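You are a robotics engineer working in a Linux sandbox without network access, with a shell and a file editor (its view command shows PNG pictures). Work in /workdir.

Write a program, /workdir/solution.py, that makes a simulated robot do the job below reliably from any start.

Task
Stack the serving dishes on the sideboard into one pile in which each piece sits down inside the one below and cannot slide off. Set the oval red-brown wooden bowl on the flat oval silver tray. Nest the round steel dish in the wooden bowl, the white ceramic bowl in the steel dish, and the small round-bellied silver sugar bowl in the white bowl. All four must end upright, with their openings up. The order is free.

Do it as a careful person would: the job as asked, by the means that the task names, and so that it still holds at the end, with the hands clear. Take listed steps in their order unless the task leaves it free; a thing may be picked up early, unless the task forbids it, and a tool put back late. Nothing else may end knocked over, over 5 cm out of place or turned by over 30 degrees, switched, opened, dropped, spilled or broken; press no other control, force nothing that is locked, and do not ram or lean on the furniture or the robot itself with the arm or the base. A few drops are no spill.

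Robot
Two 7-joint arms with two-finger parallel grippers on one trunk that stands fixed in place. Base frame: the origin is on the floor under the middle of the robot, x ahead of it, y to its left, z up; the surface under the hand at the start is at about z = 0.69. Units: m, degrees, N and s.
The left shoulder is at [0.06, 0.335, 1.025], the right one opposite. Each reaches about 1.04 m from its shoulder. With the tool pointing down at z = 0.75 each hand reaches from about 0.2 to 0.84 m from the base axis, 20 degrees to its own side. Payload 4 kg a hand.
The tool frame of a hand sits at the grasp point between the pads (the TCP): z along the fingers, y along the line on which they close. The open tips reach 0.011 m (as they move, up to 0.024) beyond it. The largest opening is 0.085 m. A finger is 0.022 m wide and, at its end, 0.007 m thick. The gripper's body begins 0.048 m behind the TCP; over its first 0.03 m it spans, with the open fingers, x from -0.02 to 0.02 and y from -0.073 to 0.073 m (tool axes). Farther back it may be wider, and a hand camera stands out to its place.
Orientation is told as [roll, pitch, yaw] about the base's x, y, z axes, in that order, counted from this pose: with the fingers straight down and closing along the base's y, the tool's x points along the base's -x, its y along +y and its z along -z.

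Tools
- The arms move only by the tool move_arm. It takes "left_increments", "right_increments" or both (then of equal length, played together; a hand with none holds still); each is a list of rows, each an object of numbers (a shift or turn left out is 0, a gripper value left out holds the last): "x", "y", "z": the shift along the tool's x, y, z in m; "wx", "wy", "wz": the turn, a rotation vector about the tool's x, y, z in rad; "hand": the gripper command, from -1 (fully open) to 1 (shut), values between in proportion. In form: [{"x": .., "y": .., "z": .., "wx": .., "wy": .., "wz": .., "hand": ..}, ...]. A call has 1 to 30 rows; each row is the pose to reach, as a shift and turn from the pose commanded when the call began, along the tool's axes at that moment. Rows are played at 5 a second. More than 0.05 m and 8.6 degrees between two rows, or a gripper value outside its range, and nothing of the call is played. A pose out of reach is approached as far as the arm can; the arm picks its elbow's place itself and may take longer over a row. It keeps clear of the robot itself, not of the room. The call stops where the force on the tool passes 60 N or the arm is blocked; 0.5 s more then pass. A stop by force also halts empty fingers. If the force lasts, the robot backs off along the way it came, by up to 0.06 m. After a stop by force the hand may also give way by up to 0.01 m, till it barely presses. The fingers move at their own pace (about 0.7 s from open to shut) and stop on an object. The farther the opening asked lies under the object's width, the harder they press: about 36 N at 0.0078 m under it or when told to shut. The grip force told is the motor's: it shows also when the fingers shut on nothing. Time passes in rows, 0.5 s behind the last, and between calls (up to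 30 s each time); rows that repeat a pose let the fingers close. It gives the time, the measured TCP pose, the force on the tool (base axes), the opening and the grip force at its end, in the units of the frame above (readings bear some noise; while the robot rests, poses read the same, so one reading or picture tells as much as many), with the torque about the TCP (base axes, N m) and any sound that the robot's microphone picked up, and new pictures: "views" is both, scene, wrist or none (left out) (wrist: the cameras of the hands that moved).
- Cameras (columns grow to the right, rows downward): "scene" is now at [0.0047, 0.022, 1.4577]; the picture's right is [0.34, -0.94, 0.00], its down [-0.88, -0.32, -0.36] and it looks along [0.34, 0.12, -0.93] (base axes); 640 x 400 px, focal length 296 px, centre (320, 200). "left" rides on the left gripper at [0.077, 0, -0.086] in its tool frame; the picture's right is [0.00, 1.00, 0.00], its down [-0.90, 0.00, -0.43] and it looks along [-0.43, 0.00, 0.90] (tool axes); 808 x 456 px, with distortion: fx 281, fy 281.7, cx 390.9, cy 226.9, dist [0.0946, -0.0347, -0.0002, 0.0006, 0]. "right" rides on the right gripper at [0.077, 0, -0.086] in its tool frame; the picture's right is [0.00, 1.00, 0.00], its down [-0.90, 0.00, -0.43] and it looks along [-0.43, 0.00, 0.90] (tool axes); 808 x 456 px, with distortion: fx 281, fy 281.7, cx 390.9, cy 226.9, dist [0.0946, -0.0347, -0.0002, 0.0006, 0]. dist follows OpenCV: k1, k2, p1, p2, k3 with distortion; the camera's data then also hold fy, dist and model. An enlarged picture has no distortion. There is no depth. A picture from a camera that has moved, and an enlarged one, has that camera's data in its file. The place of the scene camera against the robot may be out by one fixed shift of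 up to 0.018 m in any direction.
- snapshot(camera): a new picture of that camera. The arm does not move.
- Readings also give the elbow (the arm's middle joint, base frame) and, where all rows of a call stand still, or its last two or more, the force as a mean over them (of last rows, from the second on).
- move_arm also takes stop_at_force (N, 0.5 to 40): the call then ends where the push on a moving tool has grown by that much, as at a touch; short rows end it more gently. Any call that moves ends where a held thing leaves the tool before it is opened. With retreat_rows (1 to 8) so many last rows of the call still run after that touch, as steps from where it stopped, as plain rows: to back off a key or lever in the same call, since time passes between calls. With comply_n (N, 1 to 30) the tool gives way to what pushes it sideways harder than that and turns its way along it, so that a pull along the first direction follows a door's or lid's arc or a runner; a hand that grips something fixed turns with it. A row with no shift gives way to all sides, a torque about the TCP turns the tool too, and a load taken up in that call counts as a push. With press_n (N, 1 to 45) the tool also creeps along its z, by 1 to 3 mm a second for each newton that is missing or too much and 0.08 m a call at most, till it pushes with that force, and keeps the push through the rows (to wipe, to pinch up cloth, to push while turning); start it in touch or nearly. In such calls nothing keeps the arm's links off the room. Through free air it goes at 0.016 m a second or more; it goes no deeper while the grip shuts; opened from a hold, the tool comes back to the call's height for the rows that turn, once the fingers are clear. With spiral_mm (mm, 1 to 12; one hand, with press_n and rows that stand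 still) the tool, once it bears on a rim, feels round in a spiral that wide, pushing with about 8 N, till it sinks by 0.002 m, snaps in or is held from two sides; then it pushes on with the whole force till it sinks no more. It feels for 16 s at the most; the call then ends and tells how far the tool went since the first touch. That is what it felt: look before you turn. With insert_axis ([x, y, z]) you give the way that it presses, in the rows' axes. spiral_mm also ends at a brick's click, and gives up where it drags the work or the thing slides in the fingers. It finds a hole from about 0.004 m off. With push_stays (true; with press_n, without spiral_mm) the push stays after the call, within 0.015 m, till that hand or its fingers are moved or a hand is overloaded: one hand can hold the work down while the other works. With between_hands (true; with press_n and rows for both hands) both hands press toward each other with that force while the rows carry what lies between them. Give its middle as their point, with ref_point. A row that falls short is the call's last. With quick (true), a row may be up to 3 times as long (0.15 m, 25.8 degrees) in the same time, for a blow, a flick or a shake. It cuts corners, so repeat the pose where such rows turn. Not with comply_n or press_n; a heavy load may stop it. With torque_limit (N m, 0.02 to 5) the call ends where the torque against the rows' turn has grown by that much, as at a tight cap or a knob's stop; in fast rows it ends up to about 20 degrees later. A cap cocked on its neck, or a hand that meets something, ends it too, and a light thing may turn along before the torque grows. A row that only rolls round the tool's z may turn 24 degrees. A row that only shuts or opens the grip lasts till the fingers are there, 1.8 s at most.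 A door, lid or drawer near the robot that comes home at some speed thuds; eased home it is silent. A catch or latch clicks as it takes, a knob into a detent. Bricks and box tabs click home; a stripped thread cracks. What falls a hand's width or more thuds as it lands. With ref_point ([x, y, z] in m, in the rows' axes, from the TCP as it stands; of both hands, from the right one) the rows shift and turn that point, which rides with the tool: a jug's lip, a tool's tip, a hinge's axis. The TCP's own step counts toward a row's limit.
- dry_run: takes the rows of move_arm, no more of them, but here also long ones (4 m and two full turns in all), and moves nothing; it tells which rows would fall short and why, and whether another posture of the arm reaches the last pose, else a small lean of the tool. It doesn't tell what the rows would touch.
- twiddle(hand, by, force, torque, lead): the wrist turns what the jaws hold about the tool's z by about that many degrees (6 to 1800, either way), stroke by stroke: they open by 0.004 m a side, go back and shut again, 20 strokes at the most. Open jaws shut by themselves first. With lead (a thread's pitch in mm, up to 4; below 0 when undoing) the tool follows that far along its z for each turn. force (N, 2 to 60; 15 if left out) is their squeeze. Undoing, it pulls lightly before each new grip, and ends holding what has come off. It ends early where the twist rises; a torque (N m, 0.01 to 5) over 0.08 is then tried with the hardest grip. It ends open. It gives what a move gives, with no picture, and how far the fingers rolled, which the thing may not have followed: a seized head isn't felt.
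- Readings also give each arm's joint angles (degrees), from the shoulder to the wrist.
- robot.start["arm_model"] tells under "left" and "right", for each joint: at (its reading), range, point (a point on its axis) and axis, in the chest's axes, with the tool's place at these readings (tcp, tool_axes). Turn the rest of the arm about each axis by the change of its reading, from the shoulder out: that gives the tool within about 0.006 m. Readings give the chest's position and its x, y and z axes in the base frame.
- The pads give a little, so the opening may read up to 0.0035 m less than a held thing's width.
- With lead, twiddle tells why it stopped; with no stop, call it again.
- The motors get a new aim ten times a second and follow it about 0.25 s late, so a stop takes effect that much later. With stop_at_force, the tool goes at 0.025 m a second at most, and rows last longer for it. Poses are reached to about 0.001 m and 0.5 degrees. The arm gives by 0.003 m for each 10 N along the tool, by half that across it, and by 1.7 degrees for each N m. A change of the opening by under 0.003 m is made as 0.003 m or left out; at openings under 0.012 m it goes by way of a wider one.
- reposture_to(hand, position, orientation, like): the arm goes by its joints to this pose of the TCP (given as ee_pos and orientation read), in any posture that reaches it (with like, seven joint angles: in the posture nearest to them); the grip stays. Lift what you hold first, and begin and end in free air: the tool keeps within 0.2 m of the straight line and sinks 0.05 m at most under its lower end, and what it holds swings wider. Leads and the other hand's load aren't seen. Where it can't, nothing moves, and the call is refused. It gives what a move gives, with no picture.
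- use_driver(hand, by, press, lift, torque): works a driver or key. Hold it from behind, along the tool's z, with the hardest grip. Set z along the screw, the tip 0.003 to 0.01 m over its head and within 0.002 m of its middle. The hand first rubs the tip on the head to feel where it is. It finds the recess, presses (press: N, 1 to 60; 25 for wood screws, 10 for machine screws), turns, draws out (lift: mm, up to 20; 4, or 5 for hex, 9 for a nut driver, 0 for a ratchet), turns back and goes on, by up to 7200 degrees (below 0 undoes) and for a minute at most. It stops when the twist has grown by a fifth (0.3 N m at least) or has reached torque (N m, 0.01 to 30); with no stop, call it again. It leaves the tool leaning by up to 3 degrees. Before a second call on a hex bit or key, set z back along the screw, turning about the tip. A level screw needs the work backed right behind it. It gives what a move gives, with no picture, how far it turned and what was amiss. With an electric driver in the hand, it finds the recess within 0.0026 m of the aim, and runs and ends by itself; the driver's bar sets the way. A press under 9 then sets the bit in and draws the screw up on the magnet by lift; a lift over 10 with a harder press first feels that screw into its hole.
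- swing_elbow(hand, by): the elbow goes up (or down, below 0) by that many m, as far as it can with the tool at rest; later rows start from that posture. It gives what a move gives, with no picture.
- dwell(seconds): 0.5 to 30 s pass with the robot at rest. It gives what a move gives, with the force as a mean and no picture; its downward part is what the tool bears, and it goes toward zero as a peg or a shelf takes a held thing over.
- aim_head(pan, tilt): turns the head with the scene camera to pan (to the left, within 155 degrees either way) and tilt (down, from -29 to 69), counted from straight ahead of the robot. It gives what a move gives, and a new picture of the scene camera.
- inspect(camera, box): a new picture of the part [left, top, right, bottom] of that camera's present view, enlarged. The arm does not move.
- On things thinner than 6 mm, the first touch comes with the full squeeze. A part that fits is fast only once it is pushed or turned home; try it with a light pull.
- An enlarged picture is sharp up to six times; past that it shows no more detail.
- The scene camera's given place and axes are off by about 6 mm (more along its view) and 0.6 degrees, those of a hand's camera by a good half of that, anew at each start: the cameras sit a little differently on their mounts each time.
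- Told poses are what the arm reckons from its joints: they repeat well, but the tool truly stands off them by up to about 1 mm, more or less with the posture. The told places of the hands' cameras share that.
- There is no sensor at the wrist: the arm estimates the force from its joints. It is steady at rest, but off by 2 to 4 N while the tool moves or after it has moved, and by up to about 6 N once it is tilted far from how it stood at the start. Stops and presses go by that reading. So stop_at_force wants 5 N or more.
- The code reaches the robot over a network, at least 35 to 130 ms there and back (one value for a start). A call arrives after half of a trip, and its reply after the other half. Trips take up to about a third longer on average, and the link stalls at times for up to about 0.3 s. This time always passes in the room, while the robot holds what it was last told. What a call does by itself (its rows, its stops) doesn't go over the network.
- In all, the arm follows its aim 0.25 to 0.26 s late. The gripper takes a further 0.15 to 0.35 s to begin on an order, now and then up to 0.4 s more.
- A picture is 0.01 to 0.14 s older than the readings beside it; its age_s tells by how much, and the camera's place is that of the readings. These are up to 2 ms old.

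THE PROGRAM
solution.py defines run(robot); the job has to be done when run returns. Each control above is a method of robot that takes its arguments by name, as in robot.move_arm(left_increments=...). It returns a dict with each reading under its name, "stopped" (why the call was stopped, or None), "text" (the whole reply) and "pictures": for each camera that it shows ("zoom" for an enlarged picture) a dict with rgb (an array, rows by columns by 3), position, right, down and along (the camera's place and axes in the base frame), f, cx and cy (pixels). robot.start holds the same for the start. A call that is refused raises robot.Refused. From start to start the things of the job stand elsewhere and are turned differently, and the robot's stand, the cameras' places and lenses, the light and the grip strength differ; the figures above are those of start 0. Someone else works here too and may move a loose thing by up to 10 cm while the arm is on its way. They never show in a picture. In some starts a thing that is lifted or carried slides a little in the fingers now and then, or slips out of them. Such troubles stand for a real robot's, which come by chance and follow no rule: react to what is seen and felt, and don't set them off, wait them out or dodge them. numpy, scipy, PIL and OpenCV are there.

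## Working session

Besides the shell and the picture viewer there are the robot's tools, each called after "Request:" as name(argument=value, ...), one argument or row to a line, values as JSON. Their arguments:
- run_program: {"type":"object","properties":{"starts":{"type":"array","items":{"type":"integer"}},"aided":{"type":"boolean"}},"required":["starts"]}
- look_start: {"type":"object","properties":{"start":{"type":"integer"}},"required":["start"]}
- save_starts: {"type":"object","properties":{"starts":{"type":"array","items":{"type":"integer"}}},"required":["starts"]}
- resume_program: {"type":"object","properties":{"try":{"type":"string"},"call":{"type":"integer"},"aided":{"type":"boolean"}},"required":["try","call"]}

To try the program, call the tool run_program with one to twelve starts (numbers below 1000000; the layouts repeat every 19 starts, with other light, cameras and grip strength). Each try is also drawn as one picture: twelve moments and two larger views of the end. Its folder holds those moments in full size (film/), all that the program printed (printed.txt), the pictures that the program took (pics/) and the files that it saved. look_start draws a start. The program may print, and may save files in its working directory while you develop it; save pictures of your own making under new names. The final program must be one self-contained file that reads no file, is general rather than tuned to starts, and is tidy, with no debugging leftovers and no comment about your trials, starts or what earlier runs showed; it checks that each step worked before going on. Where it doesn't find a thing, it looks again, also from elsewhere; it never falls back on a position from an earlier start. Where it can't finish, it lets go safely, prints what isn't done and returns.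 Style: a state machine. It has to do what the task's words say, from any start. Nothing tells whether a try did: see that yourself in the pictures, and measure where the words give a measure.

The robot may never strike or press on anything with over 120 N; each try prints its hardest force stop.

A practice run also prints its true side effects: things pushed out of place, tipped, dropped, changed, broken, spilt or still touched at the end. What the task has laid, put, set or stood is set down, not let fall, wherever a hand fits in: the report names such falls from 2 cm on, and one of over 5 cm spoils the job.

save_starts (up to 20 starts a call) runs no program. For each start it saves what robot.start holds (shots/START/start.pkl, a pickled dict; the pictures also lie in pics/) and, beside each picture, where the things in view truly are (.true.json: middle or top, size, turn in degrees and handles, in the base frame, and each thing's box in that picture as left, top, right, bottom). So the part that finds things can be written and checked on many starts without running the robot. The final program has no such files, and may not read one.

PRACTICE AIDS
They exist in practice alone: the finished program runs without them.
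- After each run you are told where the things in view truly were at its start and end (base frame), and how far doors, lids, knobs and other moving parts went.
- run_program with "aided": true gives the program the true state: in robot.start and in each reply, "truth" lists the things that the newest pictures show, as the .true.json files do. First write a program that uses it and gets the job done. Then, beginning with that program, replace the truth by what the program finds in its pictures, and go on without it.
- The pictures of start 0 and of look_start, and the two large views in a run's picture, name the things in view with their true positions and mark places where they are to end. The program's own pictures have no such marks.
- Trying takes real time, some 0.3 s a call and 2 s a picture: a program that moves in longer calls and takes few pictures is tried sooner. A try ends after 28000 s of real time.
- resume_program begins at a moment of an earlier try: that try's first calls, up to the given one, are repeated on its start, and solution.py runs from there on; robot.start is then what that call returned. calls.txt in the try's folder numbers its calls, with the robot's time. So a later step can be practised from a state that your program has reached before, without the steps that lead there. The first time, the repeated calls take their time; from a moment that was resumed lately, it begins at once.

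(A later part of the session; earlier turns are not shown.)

Request:
run_program(
  starts=[122,123,124,125,126,127,128,129],
)

```text
start 122: the program ran to its end; ended at 359 s after 159 calls; force stops 0; side effects: none; picture: runs/040_start122/film.png
truly, at the start (base frame, m): wooden bowl middle [0.358, -0.24, 0.719], turned 112.0 degrees; silver tray middle [0.381, 0.176, 0.695], turned -92.0 degrees; steel parts dish middle [0.35, -0.629, 0.711], turned -87.0 degrees; wooden bowl top [0.358, -0.24, 0.698], turned 112.0 degrees; water bowl middle [0.553, -0.533, 0.719], turned -180.0 degrees; parts dish top [0.35, -0.629, 0.704], turned -87.0 degrees; silver sugar bowl middle [0.383, 0.457, 0.729], turned -77.0 degrees; water bowl top [0.553, -0.533, 0.695], turned -180.0 degrees; top left small parts cabinet drawer middle [0.559, -0.675, 0.938], slid to 0.0 (shut 0.0, open 0.125); candle lantern middle [0.6, -0.147, 0.792], turned -86.0 degrees; pillar candle middle [0.6, -0.147, 0.751], turned -90.0 degrees; second left small parts cabinet drawer middle [0.559, -0.675, 0.865], slid to 0.0 (shut 0.0, open 0.125); top second small parts cabinet drawer middle [0.559, -0.772, 0.938], slid to 0.0 (shut 0.0, open 0.125); sealed napkin carton middle [0.538, 0.085, 0.764], turned -87.0 degrees; napkin stand middle [0.538, 0.09, 0.767], turned -87.0 degrees; second second small parts cabinet drawer middle [0.559, -0.772, 0.865], slid to 0.0 (shut 0.0, open 0.125)
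truly, at the end (base frame, m): wooden bowl middle [0.38, 0.179, 0.722], turned -91.0 degrees; silver tray middle [0.381, 0.176, 0.695], turned -92.0 degrees; steel parts dish middle [0.38, 0.174, 0.738], turned -53.0 degrees; wooden bowl top [0.38, 0.179, 0.701], turned -91.0 degrees; water bowl middle [0.38, 0.178, 0.765], turned -92.0 degrees; parts dish top [0.38, 0.174, 0.731], turned -53.0 degrees; silver sugar bowl middle [0.384, 0.178, 0.779], turned -78.0 degrees; water bowl top [0.38, 0.175, 0.74], turned -92.0 degrees; loudspeaker middle [0.549, 0.364, 0.825], turned -93.0 degrees; speaker volume knob middle [0.455, 0.399, 0.736], turned to 0.0 degrees (shut 0.0, open 270.0); pepper shaker middle [0.552, -0.331, 0.734], turned -90.0 degrees; salt shaker middle [0.564, -0.281, 0.734], turned -90.0 degrees
truly, parts that move: top left small parts cabinet drawer slides from 0 (shut) to 125 (open) mm: 0 at the start, 0 to 0 on the way, 0 at the end; second left small parts cabinet drawer slides from 0 (shut) to 125 (open) mm: 0 at the start, 0 to 0 on the way, 0 at the end; top second small parts cabinet drawer slides from 0 (shut) to 125 (open) mm: 0 at the start, 0 to 0 on the way, 0 at the end; second second small parts cabinet drawer slides from 0 (shut) to 125 (open) mm: 0 at the start, 0 to 0 on the way, 0 at the end; third left small parts cabinet drawer slides from 0 (shut) to 125 (open) mm: 0 at the start, 0 to 0 on the way, 0 at the end; top third small parts cabinet drawer slides from 0 (shut) to 125 (open) mm: 0 at the start, 0 to 0 on the way, 0 at the end; third second small parts cabinet drawer slides from 0 (shut) to 125 (open) mm: 0 at the start, 0 to 0 on the way, 0 at the end; speaker volume knob turns from 0 (shut) to 270 (open) degrees: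 0 at the start, 0 to 0 on the way, 0 at the end
The pile is complete.

start 123: the program ran to its end; ended at 480 s after 210 calls; force stops 0; side effects: none; picture: runs/040_start123/film.png
truly, at the start (base frame, m): wooden bowl middle [0.285, -0.095, 0.719], turned 87.0 degrees; silver tray middle [0.331, 0.226, 0.695], turned -92.0 degrees; steel parts dish middle [0.349, -0.398, 0.711], turned -83.0 degrees; wooden bowl top [0.285, -0.095, 0.698], turned 87.0 degrees; water bowl middle [0.544, -0.436, 0.719], turned -178.0 degrees; parts dish top [0.349, -0.398, 0.704], turned -83.0 degrees; silver sugar bowl middle [0.346, 0.59, 0.729], turned 4.0 degrees; water bowl top [0.544, -0.436, 0.695], turned -178.0 degrees; top left small parts cabinet drawer middle [0.509, -0.624, 0.938], slid to 0.0 (shut 0.0, open 0.125); second left small parts cabinet drawer middle [0.509, -0.624, 0.865], slid to 0.0 (shut 0.0, open 0.125); sealed napkin carton middle [0.487, 0.135, 0.764], turned -87.0 degrees; top second small parts cabinet drawer middle [0.509, -0.721, 0.938], slid to 0.0 (shut 0.0, open 0.125); third left small parts cabinet drawer middle [0.509, -0.624, 0.792], slid to 0.0 (shut 0.0, open 0.125); pepper shaker middle [0.502, -0.28, 0.734], turned -90.0 degrees; napkin stand middle [0.488, 0.14, 0.767], turned -87.0 degrees; second second small parts cabinet drawer middle [0.509, -0.721, 0.865], slid to 0.0 (shut 0.0, open 0.125)
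truly, at the end (base frame, m): wooden bowl middle [0.334, 0.231, 0.722], turned 84.0 degrees; silver tray middle [0.331, 0.226, 0.695], turned -92.0 degrees; steel parts dish middle [0.333, 0.231, 0.737], turned -128.0 degrees; wooden bowl top [0.334, 0.231, 0.701], turned 84.0 degrees; water bowl middle [0.334, 0.231, 0.763], turned -16.0 degrees; parts dish top [0.333, 0.231, 0.73], turned -128.0 degrees; silver sugar bowl middle [0.337, 0.231, 0.778], turned 14.0 degrees; water bowl top [0.333, 0.231, 0.739], turned -16.0 degrees; loudspeaker middle [0.499, 0.414, 0.825], turned -93.0 degrees; speaker volume knob middle [0.405, 0.449, 0.736], turned to 0.0 degrees (shut 0.0, open 270.0); sealed napkin carton middle [0.487, 0.135, 0.764], turned -87.0 degrees; pepper shaker middle [0.502, -0.28, 0.734], turned -90.0 degrees; top left small parts cabinet drawer middle [0.509, -0.624, 0.938], slid to 0.0 (shut 0.0, open 0.125); salt shaker middle [0.514, -0.231, 0.734], turned -90.0 degrees; napkin stand middle [0.488, 0.14, 0.767], turned -87.0 degrees; second left small parts cabinet drawer middle [0.509, -0.624, 0.865], slid to 0.0 (shut 0.0, open 0.125)
truly, parts that move: top left small parts cabinet drawer slides from 0 (shut) to 125 (open) mm: 0 at the start, 0 to 0 on the way, 0 at the end; second left small parts cabinet drawer slides from 0 (shut) to 125 (open) mm: 0 at the start, 0 to 0 on the way, 0 at the end; top second small parts cabinet drawer slides from 0 (shut) to 125 (open) mm: 0 at the start, 0 to 0 on the way, 0 at the end; third left small parts cabinet drawer slides from 0 (shut) to 125 (open) mm: 0 at the start, 0 to 0 on the way, 0 at the end; second second small parts cabinet drawer slides from 0 (shut) to 125 (open) mm: 0 at the start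, 0 to 0 on the way, 0 at the end; speaker volume knob turns from 0 (shut) to 270 (open) degrees: 0 at the start, 0 to 0 on the way, 0 at the end; top third small parts cabinet drawer slides from 0 (shut) to 125 (open) mm: 0 at the start, 0 to 0 on the way, 0 at the end; third second small parts cabinet drawer slides from 0 (shut) to 125 (open) mm: 0 at the start, 0 to 0 on the way, 0 at the end
The wooden bowl needs a new grip.
The steel dish isn't between the fingers.
The pile is complete.

start 124: the program ran to its end; ended at 407 s after 187 calls; force stops 0; side effects: none; picture: runs/040_start124/film.png
truly, at the start (base frame, m): wooden bowl middle [0.394, -0.149, 0.719], turned -98.0 degrees; silver tray middle [0.381, 0.176, 0.695], turned -92.0 degrees; steel parts dish middle [0.36, -0.565, 0.711], turned -58.0 degrees; wooden bowl top [0.394, -0.149, 0.698], turned -98.0 degrees; water bowl middle [0.611, -0.493, 0.719], turned 23.0 degrees; parts dish top [0.36, -0.565, 0.704], turned -58.0 degrees; silver sugar bowl middle [0.348, 0.423, 0.729], turned 131.0 degrees; water bowl top [0.611, -0.493, 0.695], turned 23.0 degrees; top left small parts cabinet drawer middle [0.559, -0.675, 0.938], slid to 0.0 (shut 0.0, open 0.125); second left small parts cabinet drawer middle [0.559, -0.675, 0.865], slid to 0.0 (shut 0.0, open 0.125); top second small parts cabinet drawer middle [0.559, -0.772, 0.938], slid to 0.0 (shut 0.0, open 0.125); second second small parts cabinet drawer middle [0.559, -0.772, 0.865], slid to 0.0 (shut 0.0, open 0.125); third left small parts cabinet drawer middle [0.559, -0.675, 0.792], slid to 0.0 (shut 0.0, open 0.125); candle lantern middle [0.6, -0.147, 0.792], turned -86.0 degrees; pillar candle middle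 [0.6, -0.147, 0.751], turned -90.0 degrees; sealed napkin carton middle [0.538, 0.085, 0.764], turned -87.0 degrees
truly, at the end (base frame, m): wooden bowl middle [0.38, 0.174, 0.722], turned -93.0 degrees; silver tray middle [0.381, 0.176, 0.695], turned -92.0 degrees; steel parts dish middle [0.381, 0.174, 0.738], turned -27.0 degrees; wooden bowl top [0.38, 0.174, 0.701], turned -93.0 degrees; water bowl middle [0.38, 0.174, 0.761], turned 50.0 degrees; parts dish top [0.381, 0.174, 0.731], turned -27.0 degrees; silver sugar bowl middle [0.376, 0.179, 0.775], turned 135.0 degrees; water bowl top [0.381, 0.173, 0.736], turned 50.0 degrees; loudspeaker middle [0.549, 0.364, 0.825], turned -93.0 degrees; speaker volume knob middle [0.455, 0.399, 0.736], turned to 0.0 degrees (shut 0.0, open 270.0); pepper shaker middle [0.552, -0.331, 0.734], turned -90.0 degrees; salt shaker middle [0.564, -0.281, 0.734], turned -90.0 degrees
truly, parts that move: top left small parts cabinet drawer slides from 0 (shut) to 125 (open) mm: 0 at the start, 0 to 0 on the way, 0 at the end; second left small parts cabinet drawer slides from 0 (shut) to 125 (open) mm: 0 at the start, 0 to 0 on the way, 0 at the end; top second small parts cabinet drawer slides from 0 (shut) to 125 (open) mm: 0 at the start, 0 to 0 on the way, 0 at the end; second second small parts cabinet drawer slides from 0 (shut) to 125 (open) mm: 0 at the start, 0 to 0 on the way, 0 at the end; third left small parts cabinet drawer slides from 0 (shut) to 125 (open) mm: 0 at the start, 0 to 0 on the way, 0 at the end; top third small parts cabinet drawer slides from 0 (shut) to 125 (open) mm: 0 at the start, 0 to 0 on the way, 0 at the end; third second small parts cabinet drawer slides from 0 (shut) to 125 (open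) mm: 0 at the start, 0 to 0 on the way, 0 at the end; speaker volume knob turns from 0 (shut) to 270 (open) degrees: 0 at the start, 0 to 0 on the way, 0 at the end
The white bowl needs a new grip.
The pile is complete.

start 125: the program ran to its end; ended at 368 s after 160 calls; force stops 0; side effects: none; picture: runs/040_start125/film.png
truly, at the start (base frame, m): wooden bowl middle [0.371, -0.197, 0.719], turned 0.0 degrees; silver tray middle [0.326, 0.238, 0.695], turned -89.0 degrees; steel parts dish middle [0.317, -0.465, 0.711], turned -89.0 degrees; wooden bowl top [0.371, -0.197, 0.698], turned 0.0 degrees; water bowl middle [0.596, -0.544, 0.719], turned 50.0 degrees; parts dish top [0.317, -0.465, 0.704], turned -89.0 degrees; silver sugar bowl middle [0.32, 0.446, 0.729], turned 174.0 degrees; water bowl top [0.596, -0.544, 0.695], turned 50.0 degrees; top left small parts cabinet drawer middle [0.559, -0.674, 0.938], slid to 0.0 (shut 0.0, open 0.125); second left small parts cabinet drawer middle [0.559, -0.674, 0.865], slid to 0.0 (shut 0.0, open 0.125); top second small parts cabinet drawer middle [0.559, -0.771, 0.938], slid to 0.0 (shut 0.0, open 0.125); third left small parts cabinet drawer middle [0.559, -0.674, 0.792], slid to 0.0 (shut 0.0, open 0.125); second second small parts cabinet drawer middle [0.559, -0.771, 0.865], slid to 0.0 (shut 0.0, open 0.125); third second small parts cabinet drawer middle [0.559, -0.771, 0.792], slid to 0.0 (shut 0.0, open 0.125); top third small parts cabinet drawer middle [0.559, -0.868, 0.938], slid to 0.0 (shut 0.0, open 0.125); bottom left small parts cabinet drawer middle [0.559, -0.674, 0.719], slid to 0.0 (shut 0.0, open 0.125)
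truly, at the end (base frame, m): wooden bowl middle [0.325, 0.24, 0.722], turned 92.0 degrees; silver tray middle [0.326, 0.238, 0.695], turned -89.0 degrees; steel parts dish middle [0.325, 0.238, 0.737], turned -88.0 degrees; wooden bowl top [0.325, 0.24, 0.701], turned 92.0 degrees; water bowl middle [0.325, 0.238, 0.759], turned 168.0 degrees; parts dish top [0.325, 0.238, 0.73], turned -88.0 degrees; silver sugar bowl middle [0.319, 0.239, 0.774], turned 178.0 degrees; water bowl top [0.325, 0.238, 0.735], turned 168.0 degrees; loudspeaker middle [0.549, 0.364, 0.825], turned -93.0 degrees; speaker volume knob middle [0.455, 0.399, 0.736], turned to 0.0 degrees (shut 0.0, open 270.0); pepper shaker middle [0.552, -0.33, 0.734], turned -90.0 degrees; salt shaker middle [0.564, -0.281, 0.734], turned -90.0 degrees
truly, parts that move: top left small parts cabinet drawer slides from 0 (shut) to 125 (open) mm: 0 at the start, 0 to 0 on the way, 0 at the end; second left small parts cabinet drawer slides from 0 (shut) to 125 (open) mm: 0 at the start, 0 to 0 on the way, 0 at the end; top second small parts cabinet drawer slides from 0 (shut) to 125 (open) mm: 0 at the start, 0 to 0 on the way, 0 at the end; third left small parts cabinet drawer slides from 0 (shut) to 125 (open) mm: 0 at the start, 0 to 0 on the way, 0 at the end; second second small parts cabinet drawer slides from 0 (shut) to 125 (open) mm: 0 at the start, 0 to 0 on the way, 0 at the end; third second small parts cabinet drawer slides from 0 (shut) to 125 (open) mm: 0 at the start, 0 to 0 on the way, 0 at the end; top third small parts cabinet drawer slides from 0 (shut) to 125 (open) mm: 0 at the start, 0 to 0 on the way, 0 at the end; bottom left small parts cabinet drawer slides from 0 (shut) to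 125 (open) mm: 0 at the start, 0 to 0 on the way, 0 at the end
The pile is complete.

start 126: the program ran to its end; ended at 384 s after 172 calls; force stops 0; side effects: none; picture: runs/040_start126/film.png
truly, at the start (base frame, m): wooden bowl middle [0.355, -0.168, 0.719], turned 68.0 degrees; silver tray middle [0.322, 0.167, 0.696], turned 85.0 degrees; steel parts dish middle [0.361, -0.528, 0.711], turned -3.0 degrees; wooden bowl top [0.355, -0.168, 0.698], turned 68.0 degrees; water bowl middle [0.607, -0.462, 0.719], turned -79.0 degrees; parts dish top [0.361, -0.528, 0.704], turned -3.0 degrees; silver sugar bowl middle [0.339, 0.494, 0.729], turned -67.0 degrees; water bowl top [0.607, -0.462, 0.695], turned -79.0 degrees; top left small parts cabinet drawer middle [0.559, -0.625, 0.938], slid to 0.0 (shut 0.0, open 0.125); second left small parts cabinet drawer middle [0.559, -0.625, 0.865], slid to 0.0 (shut 0.0, open 0.125); top second small parts cabinet drawer middle [0.559, -0.722, 0.938], slid to 0.0 (shut 0.0, open 0.125); third left small parts cabinet drawer middle [0.559, -0.625, 0.792], slid to 0.0 (shut 0.0, open 0.125); second second small parts cabinet drawer middle [0.559, -0.722, 0.865], slid to 0.0 (shut 0.0, open 0.125); sealed napkin carton middle [0.538, 0.135, 0.764], turned -87.0 degrees; moth sticker middle [0.315, 0.045, 0.69], its own corners [[0.31, 0.091, 0.69], [0.27, 0.033, 0.69], [0.319, -0.001, 0.69], [0.359, 0.056, 0.69]], 100% lying open; third second small parts cabinet drawer middle [0.559, -0.722, 0.792], slid to 0.0 (shut 0.0, open 0.125)
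truly, at the end (base frame, m): wooden bowl middle [0.326, 0.167, 0.722], turned 87.0 degrees; silver tray middle [0.322, 0.167, 0.695], turned 85.0 degrees; steel parts dish middle [0.326, 0.166, 0.735], turned 11.0 degrees; wooden bowl top [0.326, 0.167, 0.701], turned 87.0 degrees; water bowl middle [0.326, 0.167, 0.758], turned -95.0 degrees; parts dish top [0.326, 0.166, 0.728], turned 11.0 degrees; silver sugar bowl middle [0.33, 0.162, 0.772], turned -63.0 degrees; water bowl top [0.326, 0.167, 0.734], turned -95.0 degrees; loudspeaker middle [0.549, 0.414, 0.825], turned -93.0 degrees; speaker volume knob middle [0.455, 0.449, 0.736], turned to 0.0 degrees (shut 0.0, open 270.0); sealed napkin carton middle [0.538, 0.135, 0.764], turned -87.0 degrees; pepper shaker middle [0.552, -0.281, 0.734], turned -90.0 degrees; top left small parts cabinet drawer middle [0.559, -0.625, 0.938], slid to 0.0 (shut 0.0, open 0.125); salt shaker middle [0.564, -0.231, 0.734], turned -90.0 degrees
truly, parts that move: top left small parts cabinet drawer slides from 0 (shut) to 125 (open) mm: 0 at the start, 0 to 0 on the way, 0 at the end; second left small parts cabinet drawer slides from 0 (shut) to 125 (open) mm: 0 at the start, 0 to 0 on the way, 0 at the end; top second small parts cabinet drawer slides from 0 (shut) to 125 (open) mm: 0 at the start, 0 to 0 on the way, 0 at the end; third left small parts cabinet drawer slides from 0 (shut) to 125 (open) mm: 0 at the start, 0 to 0 on the way, 0 at the end; second second small parts cabinet drawer slides from 0 (shut) to 125 (open) mm: 0 at the start, 0 to 0 on the way, 0 at the end; third second small parts cabinet drawer slides from 0 (shut) to 125 (open) mm: 0 at the start, 0 to 0 on the way, 0 at the end; top third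 small parts cabinet drawer slides from 0 (shut) to 125 (open) mm: 0 at the start, 0 to 0 on the way, 0 at the end; speaker volume knob turns from 0 (shut) to 270 (open) degrees: 0 at the start, 0 to 0 on the way, 0 at the end
The steel dish isn't where it was.
The pile is complete.

start 127: the program ran to its end; ended at 353 s after 159 calls; force stops 0; side effects: none; picture: runs/040_start127/film.png
truly, at the start (base frame, m): wooden bowl middle [0.394, -0.199, 0.719], turned -98.0 degrees; silver tray middle [0.381, 0.126, 0.695], turned -92.0 degrees; steel parts dish middle [0.37, -0.47, 0.711], turned -90.0 degrees; wooden bowl top [0.394, -0.199, 0.698], turned -98.0 degrees; water bowl middle [0.544, -0.536, 0.719], turned -86.0 degrees; parts dish top [0.37, -0.47, 0.704], turned -90.0 degrees; silver sugar bowl middle [0.381, 0.465, 0.729], turned 177.0 degrees; water bowl top [0.544, -0.536, 0.695], turned -86.0 degrees; top left small parts cabinet drawer middle [0.559, -0.724, 0.938], slid to 0.0 (shut 0.0, open 0.125); second left small parts cabinet drawer middle [0.559, -0.724, 0.865], slid to 0.0 (shut 0.0, open 0.125); sealed napkin carton middle [0.537, 0.035, 0.764], turned -87.0 degrees; top second small parts cabinet drawer middle [0.559, -0.821, 0.938], slid to 0.0 (shut 0.0, open 0.125); third left small parts cabinet drawer middle [0.559, -0.724, 0.792], slid to 0.0 (shut 0.0, open 0.125); moth sticker middle [0.315, -0.055, 0.691], its own corners [[0.31, -0.009, 0.69], [0.27, -0.067, 0.69], [0.319, -0.101, 0.69], [0.359, -0.044, 0.69]], 100% lying open; napkin stand middle [0.538, 0.04, 0.767], turned -87.0 degrees; second second small parts cabinet drawer middle [0.559, -0.821, 0.865], slid to 0.0 (shut 0.0, open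 0.125)
truly, at the end (base frame, m): wooden bowl middle [0.381, 0.128, 0.722], turned -91.0 degrees; silver tray middle [0.381, 0.126, 0.695], turned -92.0 degrees; steel parts dish middle [0.381, 0.128, 0.737], turned -92.0 degrees; water bowl middle [0.38, 0.128, 0.763], turned -27.0 degrees; parts dish top [0.381, 0.128, 0.73], turned -92.0 degrees; silver sugar bowl middle [0.376, 0.128, 0.777], turned -177.0 degrees; water bowl top [0.38, 0.128, 0.739], turned -27.0 degrees; loudspeaker middle [0.549, 0.314, 0.825], turned -93.0 degrees; speaker volume knob middle [0.455, 0.349, 0.736], turned to 0.0 degrees (shut 0.0, open 270.0); pepper shaker middle [0.552, -0.38, 0.734], turned -90.0 degrees; salt shaker middle [0.564, -0.331, 0.734], turned -90.0 degrees
truly, parts that move: top left small parts cabinet drawer slides from 0 (shut) to 125 (open) mm: 0 at the start, 0 to 0 on the way, 0 at the end; second left small parts cabinet drawer slides from 0 (shut) to 125 (open) mm: 0 at the start, 0 to 0 on the way, 0 at the end; top second small parts cabinet drawer slides from 0 (shut) to 125 (open) mm: 0 at the start, 0 to 0 on the way, 0 at the end; third left small parts cabinet drawer slides from 0 (shut) to 125 (open) mm: 0 at the start, 0 to 0 on the way, 0 at the end; second second small parts cabinet drawer slides from 0 (shut) to 125 (open) mm: 0 at the start, 0 to 0 on the way, 0 at the end; speaker volume knob turns from 0 (shut) to 270 (open) degrees: 0 at the start, 0 to 0 on the way, 0 at the end; top sideboard drawer slides from 0 (shut) to 300 (open) mm: 0 at the start, 0 to 0 on the way, 0 at the end; window end sideboard door turns from 0 (shut) to 100 (open) degrees: 0 at the start, 0 to 0 on the way, 0 at the end
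The pile is complete.

start 128: the program ran to its end; ended at 395 s after 177 calls; force stops 0; side effects: none; picture: runs/040_start128/film.png
truly, at the start (base frame, m): wooden bowl middle [0.335, -0.174, 0.719], turned -86.0 degrees; silver tray middle [0.381, 0.176, 0.695], turned -92.0 degrees; steel parts dish middle [0.339, -0.466, 0.711], turned 66.0 degrees; wooden bowl top [0.335, -0.174, 0.698], turned -86.0 degrees; water bowl middle [0.529, -0.48, 0.719], turned -87.0 degrees; parts dish top [0.339, -0.466, 0.704], turned 66.0 degrees; silver sugar bowl middle [0.363, 0.427, 0.729], turned 43.0 degrees; water bowl top [0.529, -0.48, 0.695], turned -87.0 degrees; top left small parts cabinet drawer middle [0.559, -0.675, 0.938], slid to 0.0 (shut 0.0, open 0.125); second left small parts cabinet drawer middle [0.559, -0.675, 0.865], slid to 0.0 (shut 0.0, open 0.125); top second small parts cabinet drawer middle [0.559, -0.772, 0.938], slid to 0.0 (shut 0.0, open 0.125); third left small parts cabinet drawer middle [0.559, -0.675, 0.792], slid to 0.0 (shut 0.0, open 0.125); second second small parts cabinet drawer middle [0.559, -0.772, 0.865], slid to 0.0 (shut 0.0, open 0.125); sealed napkin carton middle [0.538, 0.085, 0.764], turned -87.0 degrees; moth sticker middle [0.315, -0.005, 0.691], its own corners [[0.31, 0.041, 0.69], [0.27, -0.017, 0.69], [0.319, -0.051, 0.69], [0.359, 0.006, 0.69]], 100% lying open; napkin stand middle [0.538, 0.09, 0.767], turned -87.0 degrees
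truly, at the end (base frame, m): wooden bowl middle [0.38, 0.173, 0.722], turned -92.0 degrees; silver tray middle [0.381, 0.176, 0.695], turned -92.0 degrees; steel parts dish middle [0.38, 0.172, 0.737], turned 63.0 degrees; wooden bowl top [0.38, 0.173, 0.701], turned -92.0 degrees; water bowl middle [0.38, 0.172, 0.763], turned 73.0 degrees; parts dish top [0.38, 0.172, 0.73], turned 63.0 degrees; silver sugar bowl middle [0.385, 0.179, 0.777], turned 49.0 degrees; water bowl top [0.38, 0.172, 0.739], turned 73.0 degrees; loudspeaker middle [0.549, 0.364, 0.825], turned -93.0 degrees; speaker volume knob middle [0.455, 0.399, 0.736], turned to 0.0 degrees (shut 0.0, open 270.0); pepper shaker middle [0.552, -0.331, 0.734], turned -90.0 degrees; salt shaker middle [0.564, -0.281, 0.734], turned -90.0 degrees
truly, parts that move: top left small parts cabinet drawer slides from 0 (shut) to 125 (open) mm: 0 at the start, 0 to 0 on the way, 0 at the end; second left small parts cabinet drawer slides from 0 (shut) to 125 (open) mm: 0 at the start, 0 to 0 on the way, 0 at the end; top second small parts cabinet drawer slides from 0 (shut) to 125 (open) mm: 0 at the start, 0 to 0 on the way, 0 at the end; third left small parts cabinet drawer slides from 0 (shut) to 125 (open) mm: 0 at the start, 0 to 0 on the way, 0 at the end; second second small parts cabinet drawer slides from 0 (shut) to 125 (open) mm: 0 at the start, 0 to 0 on the way, 0 at the end; third second small parts cabinet drawer slides from 0 (shut) to 125 (open) mm: 0 at the start, 0 to 0 on the way, 0 at the end; bottom left small parts cabinet drawer slides from 0 (shut) to 125 (open) mm: 0 at the start, 0 to 0 on the way, 0 at the end; speaker volume knob turns from 0 (shut) to 270 (open) degrees: 0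 at the start, 0 to 0 on the way, 0 at the end
The fingers met something at the white bowl.
The pile is complete.

start 129: the program ran to its end; ended at 400 s after 185 calls; force stops 0; side effects: none; picture: runs/040_start129/film.png
truly, at the start (base frame, m): wooden bowl middle [0.394, -0.199, 0.719], turned -98.0 degrees; silver tray middle [0.381, 0.126, 0.695], turned -92.0 degrees; steel parts dish middle [0.355, -0.511, 0.711], turned -125.0 degrees; wooden bowl top [0.394, -0.199, 0.698], turned -98.0 degrees; water bowl middle [0.588, -0.566, 0.719], turned 145.0 degrees; parts dish top [0.355, -0.511, 0.704], turned -125.0 degrees; silver sugar bowl middle [0.349, 0.427, 0.729], turned 59.0 degrees; water bowl top [0.588, -0.566, 0.695], turned 145.0 degrees; top left small parts cabinet drawer middle [0.559, -0.725, 0.938], slid to 0.0 (shut 0.0, open 0.125); second left small parts cabinet drawer middle [0.559, -0.725, 0.865], slid to 0.0 (shut 0.0, open 0.125); sealed napkin carton middle [0.537, 0.035, 0.764], turned -87.0 degrees; top second small parts cabinet drawer middle [0.559, -0.822, 0.938], slid to 0.0 (shut 0.0, open 0.125); moth sticker middle [0.315, -0.055, 0.691], its own corners [[0.31, -0.009, 0.69], [0.27, -0.067, 0.69], [0.319, -0.101, 0.69], [0.359, -0.044, 0.69]], 100% lying open; napkin stand middle [0.538, 0.04, 0.767], turned -87.0 degrees; third left small parts cabinet drawer middle [0.559, -0.725, 0.792], slid to 0.0 (shut 0.0, open 0.125); second second small parts cabinet drawer middle [0.559, -0.822, 0.865], slid to 0.0 (shut 0.0, open 0.125)
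truly, at the end (base frame, m): wooden bowl middle [0.382, 0.126, 0.722], turned -93.0 degrees; silver tray middle [0.381, 0.126, 0.695], turned -92.0 degrees; steel parts dish middle [0.382, 0.124, 0.738], turned -130.0 degrees; water bowl middle [0.382, 0.124, 0.761], turned -157.0 degrees; parts dish top [0.382, 0.124, 0.731], turned -130.0 degrees; silver sugar bowl middle [0.384, 0.13, 0.775], turned 60.0 degrees; water bowl top [0.382, 0.124, 0.737], turned -157.0 degrees; loudspeaker middle [0.549, 0.314, 0.825], turned -93.0 degrees; speaker volume knob middle [0.455, 0.349, 0.736], turned to 0.0 degrees (shut 0.0, open 270.0); pepper shaker middle [0.552, -0.381, 0.734], turned -90.0 degrees; salt shaker middle [0.564, -0.331, 0.734], turned -90.0 degrees
truly, parts that move: top left small parts cabinet drawer slides from 0 (shut) to 125 (open) mm: 0 at the start, 0 to 0 on the way, 0 at the end; second left small parts cabinet drawer slides from 0 (shut) to 125 (open) mm: 0 at the start, 0 to 0 on the way, 0 at the end; top second small parts cabinet drawer slides from 0 (shut) to 125 (open) mm: 0 at the start, 0 to 0 on the way, 0 at the end; third left small parts cabinet drawer slides from 0 (shut) to 125 (open) mm: 0 at the start, 0 to 0 on the way, 0 at the end; second second small parts cabinet drawer slides from 0 (shut) to 125 (open) mm: 0 at the start, 0 to 0 on the way, 0 at the end; speaker volume knob turns from 0 (shut) to 270 (open) degrees: 0 at the start, 0 to 0 on the way, 0 at the end; top third small parts cabinet drawer slides from 0 (shut) to 125 (open) mm: 0 at the start, 0 to 0 on the way, 0 at the end; top sideboard drawer slides from 0 (shut) to 300 (open) mm: 0 at the start, 0 to 0 on the way, 0 at the end
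The sugar bowl needs a new grip.
The pile is complete.
```

View /workdir/runs/040_start123/film.png

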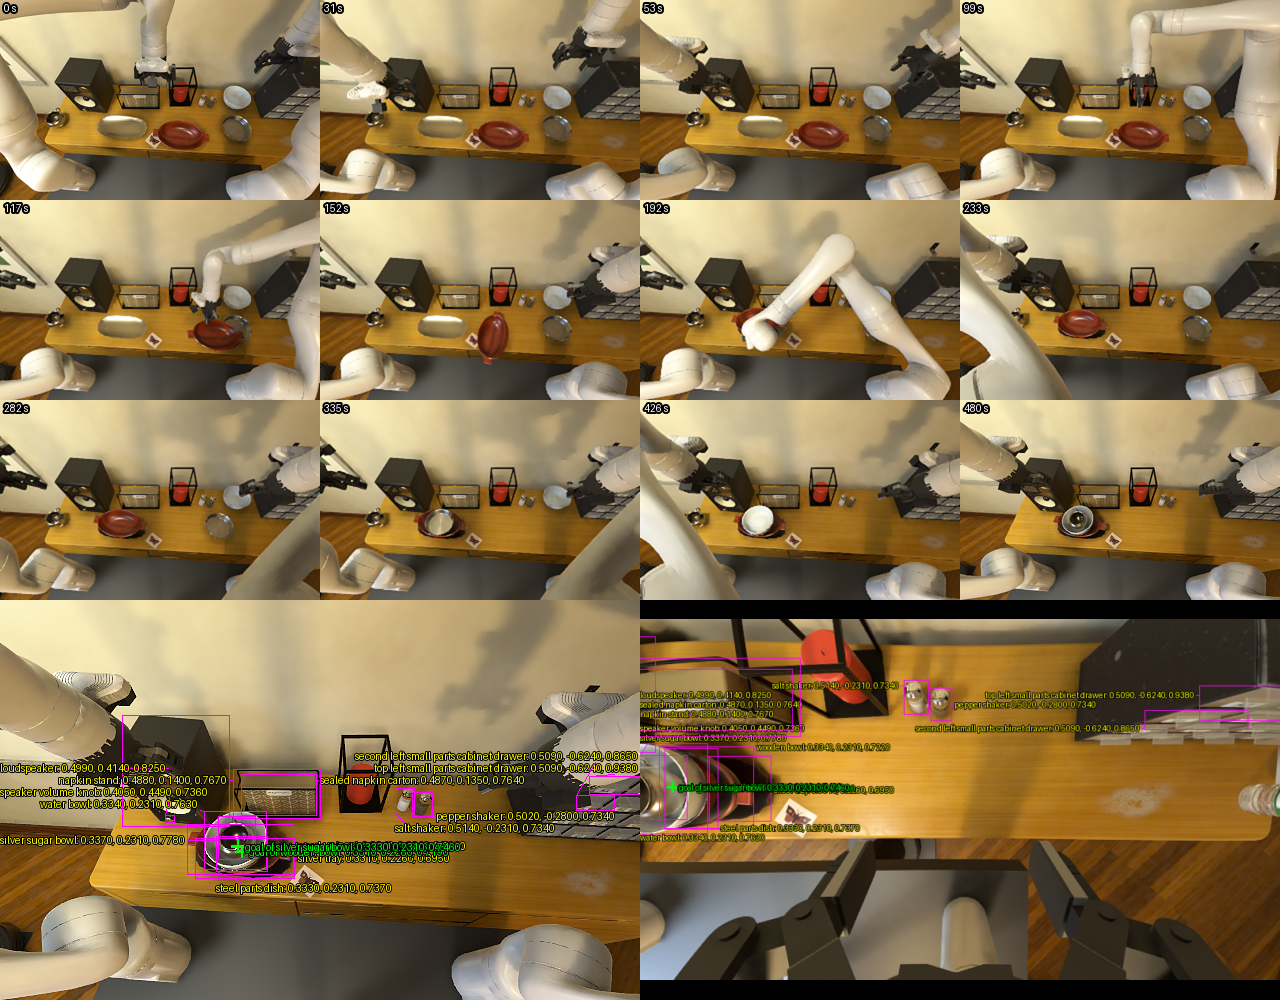

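```bash
cd /workdir && cmp solution.py final_039.py && echo same && ls runs/040_start123 runs/040_start123/film
```

```text
same
runs/040_start123:
calls.txt
film
film.png
pics
printed.txt
solution.py

runs/040_start123/film:
00_0s.png
01_31s.png
02_53s.png
03_99s.png
04_117s.png
05_152s.png
06_192s.png
07_233s.png
08_282s.png
09_335s.png
10_426s.png
11_480s.png
```

Request:
run_program(
  starts=[130,131,132],
)

```text
start 130: the program ran to its end; ended at 329 s after 159 calls; force stops 0; side effects: none; picture: runs/041_start130/film.png
truly, at the start (base frame, m): wooden bowl middle [0.436, 0.01, 0.719], turned -87.0 degrees; silver tray middle [0.431, 0.326, 0.695], turned -92.0 degrees; steel parts dish middle [0.408, -0.309, 0.711], turned 7.0 degrees; wooden bowl top [0.436, 0.01, 0.698], turned -87.0 degrees; water bowl middle [0.597, -0.379, 0.719], turned 170.0 degrees; parts dish top [0.408, -0.309, 0.704], turned 7.0 degrees; silver sugar bowl middle [0.427, 0.557, 0.729], turned -125.0 degrees; water bowl top [0.597, -0.379, 0.695], turned 170.0 degrees; sealed napkin carton middle [0.587, 0.235, 0.764], turned -87.0 degrees; napkin stand middle [0.588, 0.24, 0.767], turned -87.0 degrees; top left small parts cabinet drawer middle [0.609, -0.524, 0.938], slid to 0.0 (shut 0.0, open 0.125); candle lantern middle [0.65, 0.003, 0.792], turned -86.0 degrees; pillar candle middle [0.65, 0.003, 0.751], turned -90.0 degrees; pepper shaker middle [0.602, -0.18, 0.734], turned -90.0 degrees; second left small parts cabinet drawer middle [0.609, -0.524, 0.865], slid to 0.0 (shut 0.0, open 0.125); salt shaker middle [0.614, -0.131, 0.734], turned -90.0 degrees
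truly, at the end (base frame, m): wooden bowl middle [0.432, 0.325, 0.722], turned -96.0 degrees; silver tray middle [0.431, 0.326, 0.695], turned -92.0 degrees; steel parts dish middle [0.432, 0.325, 0.737], turned 1.0 degrees; wooden bowl top [0.432, 0.325, 0.701], turned -96.0 degrees; water bowl middle [0.432, 0.326, 0.759], turned -77.0 degrees; parts dish top [0.432, 0.325, 0.73], turned 1.0 degrees; silver sugar bowl middle [0.426, 0.318, 0.773], turned -129.0 degrees; water bowl top [0.432, 0.325, 0.735], turned -77.0 degrees; top left small parts cabinet drawer middle [0.609, -0.524, 0.938], slid to 0.0 (shut 0.0, open 0.125); moth sticker middle [0.365, 0.145, 0.691], its own corners [[0.36, 0.191, 0.69], [0.32, 0.133, 0.69], [0.369, 0.099, 0.69], [0.409, 0.156, 0.69]], 100% lying open; sealed napkin carton middle [0.587, 0.235, 0.764], turned -87.0 degrees; second left small parts cabinet drawer middle [0.609, -0.524, 0.865], slid to 0.0 (shut 0.0, open 0.125); loudspeaker middle [0.599, 0.514, 0.825], turned -93.0 degrees
truly, parts that move: top left small parts cabinet drawer slides from 0 (shut) to 125 (open) mm: 0 at the start, 0 to 0 on the way, 0 at the end; second left small parts cabinet drawer slides from 0 (shut) to 125 (open) mm: 0 at the start, 0 to 0 on the way, 0 at the end; third left small parts cabinet drawer slides from 0 (shut) to 125 (open) mm: 0 at the start, 0 to 0 on the way, 0 at the end; top second small parts cabinet drawer slides from 0 (shut) to 125 (open) mm: 0 at the start, 0 to 0 on the way, 0 at the end; speaker volume knob turns from 0 (shut) to 270 (open) degrees: 0 at the start, 0 to 0 on the way, 0 at the end; second second small parts cabinet drawer slides from 0 (shut) to 125 (open) mm: 0 at the start, 0 to 0 on the way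, 0 at the end; top third small parts cabinet drawer slides from 0 (shut) to 125 (open) mm: 0 at the start, 0 to 0 on the way, 0 at the end; second third small parts cabinet drawer slides from 0 (shut) to 125 (open) mm: 0 at the start, 0 to 0 on the way, 0 at the end
The pile is complete.

start 131: the program ran to its end; ended at 797 s after 286 calls; force stops 0; side effects: sugar bowl tipped; picture: runs/041_start131/film.png
truly, at the start (base frame, m): wooden bowl middle [0.425, -0.311, 0.719], turned -89.0 degrees; silver tray middle [0.431, 0.126, 0.695], turned -92.0 degrees; steel parts dish middle [0.429, -0.581, 0.711], turned -3.0 degrees; wooden bowl top [0.425, -0.311, 0.698], turned -89.0 degrees; water bowl middle [0.619, -0.591, 0.719], turned -82.0 degrees; parts dish top [0.429, -0.581, 0.704], turned -3.0 degrees; silver sugar bowl middle [0.382, 0.353, 0.729], turned 40.0 degrees; water bowl top [0.619, -0.591, 0.695], turned -82.0 degrees; top left small parts cabinet drawer middle [0.609, -0.725, 0.938], slid to 0.0 (shut 0.0, open 0.125); second left small parts cabinet drawer middle [0.609, -0.725, 0.865], slid to 0.0 (shut 0.0, open 0.125); top second small parts cabinet drawer middle [0.609, -0.822, 0.938], slid to 0.0 (shut 0.0, open 0.125); third left small parts cabinet drawer middle [0.609, -0.725, 0.792], slid to 0.0 (shut 0.0, open 0.125); second second small parts cabinet drawer middle [0.609, -0.822, 0.865], slid to 0.0 (shut 0.0, open 0.125); moth sticker middle [0.365, -0.055, 0.691], its own corners [[0.36, -0.009, 0.69], [0.32, -0.067, 0.69], [0.369, -0.101, 0.69], [0.409, -0.044, 0.69]], 100% lying open; sealed napkin carton middle [0.587, 0.035, 0.764], turned -87.0 degrees; third second small parts cabinet drawer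 middle [0.609, -0.822, 0.792], slid to 0.0 (shut 0.0, open 0.125)
truly, at the end (base frame, m): wooden bowl middle [0.435, 0.124, 0.722], turned -92.0 degrees; silver tray middle [0.431, 0.126, 0.695], turned -92.0 degrees; steel parts dish middle [0.435, 0.122, 0.739], turned 24.0 degrees; wooden bowl top [0.435, 0.124, 0.701], turned -92.0 degrees; water bowl middle [0.434, 0.122, 0.765], turned 60.0 degrees; parts dish top [0.435, 0.122, 0.732], turned 24.0 degrees; silver sugar bowl middle [0.017, 0.356, 0.034], turned 142.0 degrees; water bowl top [0.434, 0.123, 0.74], turned 60.0 degrees; loudspeaker middle [0.599, 0.314, 0.825], turned -93.0 degrees; speaker volume knob middle [0.505, 0.349, 0.736], turned to 0.0 degrees (shut 0.0, open 270.0)
truly, parts that move: top left small parts cabinet drawer slides from 0 (shut) to 125 (open) mm: 0 at the start, 0 to 0 on the way, 0 at the end; second left small parts cabinet drawer slides from 0 (shut) to 125 (open) mm: 0 at the start, 0 to 0 on the way, 0 at the end; top second small parts cabinet drawer slides from 0 (shut) to 125 (open) mm: 0 at the start, 0 to 0 on the way, 0 at the end; third left small parts cabinet drawer slides from 0 (shut) to 125 (open) mm: 0 at the start, 0 to 0 on the way, 0 at the end; second second small parts cabinet drawer slides from 0 (shut) to 125 (open) mm: 0 at the start, 0 to 0 on the way, 0 at the end; third second small parts cabinet drawer slides from 0 (shut) to 125 (open) mm: 0 at the start, 0 to 0 on the way, 0 at the end; top third small parts cabinet drawer slides from 0 (shut) to 125 (open) mm: 0 at the start, 0 to 0 on the way, 0 at the end; speaker volume knob turns from 0 (shut) to 270 (open) degrees: 0 at the start, 0 to 0 on the way, 0 at the end
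The sugar bowl slipped out.
Not found: sugar bowl
Not found: sugar bowl
Not found: sugar bowl
Not found: sugar bowl
Not found: sugar bowl
Not done: the sugar bowl doesn't sit in the white bowl.

start 132: the program ran to its end; ended at 378 s after 170 calls; force stops 0; side effects: none; picture: runs/041_start132/film.png
truly, at the start (base frame, m): wooden bowl middle [0.394, -0.099, 0.719], turned -98.0 degrees; silver tray middle [0.348, 0.284, 0.695], turned -94.0 degrees; steel parts dish middle [0.37, -0.37, 0.711], turned -90.0 degrees; wooden bowl top [0.394, -0.099, 0.698], turned -98.0 degrees; water bowl middle [0.407, -0.555, 0.719], turned 162.0 degrees; parts dish top [0.37, -0.37, 0.704], turned -90.0 degrees; silver sugar bowl middle [0.327, 0.579, 0.729], turned 29.0 degrees; water bowl top [0.407, -0.555, 0.695], turned 162.0 degrees; top left small parts cabinet drawer middle [0.559, -0.625, 0.938], slid to 0.0 (shut 0.0, open 0.125); second left small parts cabinet drawer middle [0.559, -0.625, 0.865], slid to 0.0 (shut 0.0, open 0.125); top second small parts cabinet drawer middle [0.559, -0.722, 0.938], slid to 0.0 (shut 0.0, open 0.125); second second small parts cabinet drawer middle [0.559, -0.722, 0.865], slid to 0.0 (shut 0.0, open 0.125); third left small parts cabinet drawer middle [0.559, -0.625, 0.792], slid to 0.0 (shut 0.0, open 0.125); top third small parts cabinet drawer middle [0.559, -0.819, 0.938], slid to 0.0 (shut 0.0, open 0.125); sealed napkin carton middle [0.538, 0.135, 0.764], turned -87.0 degrees; moth sticker middle [0.315, 0.045, 0.691], its own corners [[0.31, 0.091, 0.69], [0.27, 0.033, 0.69], [0.319, -0.001, 0.69], [0.359, 0.056, 0.69]], 100% lying open
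truly, at the end (base frame, m): wooden bowl middle [0.348, 0.284, 0.722], turned -94.0 degrees; silver tray middle [0.348, 0.284, 0.695], turned -94.0 degrees; steel parts dish middle [0.348, 0.284, 0.738], turned -157.0 degrees; wooden bowl top [0.348, 0.284, 0.701], turned -94.0 degrees; water bowl middle [0.348, 0.284, 0.761], turned 22.0 degrees; parts dish top [0.348, 0.284, 0.731], turned -157.0 degrees; silver sugar bowl middle [0.362, 0.274, 0.775], turned -5.0 degrees; water bowl top [0.348, 0.284, 0.736], turned 22.0 degrees; loudspeaker middle [0.549, 0.414, 0.825], turned -93.0 degrees; speaker volume knob middle [0.455, 0.449, 0.736], turned to 0.0 degrees (shut 0.0, open 270.0); sealed napkin carton middle [0.538, 0.135, 0.764], turned -87.0 degrees; pepper shaker middle [0.552, -0.281, 0.734], turned -90.0 degrees; top left small parts cabinet drawer middle [0.559, -0.625, 0.938], slid to 0.0 (shut 0.0, open 0.125); salt shaker middle [0.564, -0.231, 0.734], turned -90.0 degrees
truly, parts that move: top left small parts cabinet drawer slides from 0 (shut) to 125 (open) mm: 0 at the start, 0 to 0 on the way, 0 at the end; second left small parts cabinet drawer slides from 0 (shut) to 125 (open) mm: 0 at the start, 0 to 0 on the way, 0 at the end; top second small parts cabinet drawer slides from 0 (shut) to 125 (open) mm: 0 at the start, 0 to 0 on the way, 0 at the end; second second small parts cabinet drawer slides from 0 (shut) to 125 (open) mm: 0 at the start, 0 to 0 on the way, 0 at the end; third left small parts cabinet drawer slides from 0 (shut) to 125 (open) mm: 0 at the start, 0 to 0 on the way, 0 at the end; top third small parts cabinet drawer slides from 0 (shut) to 125 (open) mm: 0 at the start, 0 to 0 on the way, 0 at the end; third second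 small parts cabinet drawer slides from 0 (shut) to 125 (open) mm: 0 at the start, 0 to 0 on the way, 0 at the end; speaker volume knob turns from 0 (shut) to 270 (open) degrees: 0 at the start, 0 to 0 on the way, 0 at the end
The sugar bowl isn't where it was.
The pile is complete.
```

```bash
cd /workdir && ls runs/040_start123/pics | tail -12; python3 -c "
from PIL import Image
im=Image.open('runs/040_start123/film/11_480s.png'); print(im.size)"; for d in runs/039_* runs/040_*; do echo "== $d"; cat $d/printed.txt; done
```

```text
230_left.json
230_left.png
231_right.json
231_right.png
236_left.json
236_left.png
237_right.json
237_right.png
244_left.json
244_left.png
245_right.json
245_right.png
(640, 400)
== runs/039_start114
The pile is complete.
== runs/039_start115
The pile is complete.
== runs/039_start116
The sugar bowl needs a new grip.
The sugar bowl needs a new grip.
The pile is complete.
== runs/039_start117
The pile is complete.
== runs/039_start118
The pile is complete.
== runs/039_start119
The wooden bowl doesn't sit right.
The steel dish isn't where it was.
The pile is complete.
== runs/039_start120
The white bowl slipped out.
The pile is complete.
== runs/039_start121
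The pile is complete.
== runs/040_start122
The pile is complete.
== runs/040_start123
The wooden bowl needs a new grip.
The steel dish isn't between the fingers.
The pile is complete.
== runs/040_start124
The white bowl needs a new grip.
The pile is complete.
== runs/040_start125
The pile is complete.
== runs/040_start126
The steel dish isn't where it was.
The pile is complete.
== runs/040_start127
The pile is complete.
== runs/040_start128
The fingers met something at the white bowl.
The pile is complete.
== runs/040_start129
The sugar bowl needs a new grip.
The pile is complete.
```

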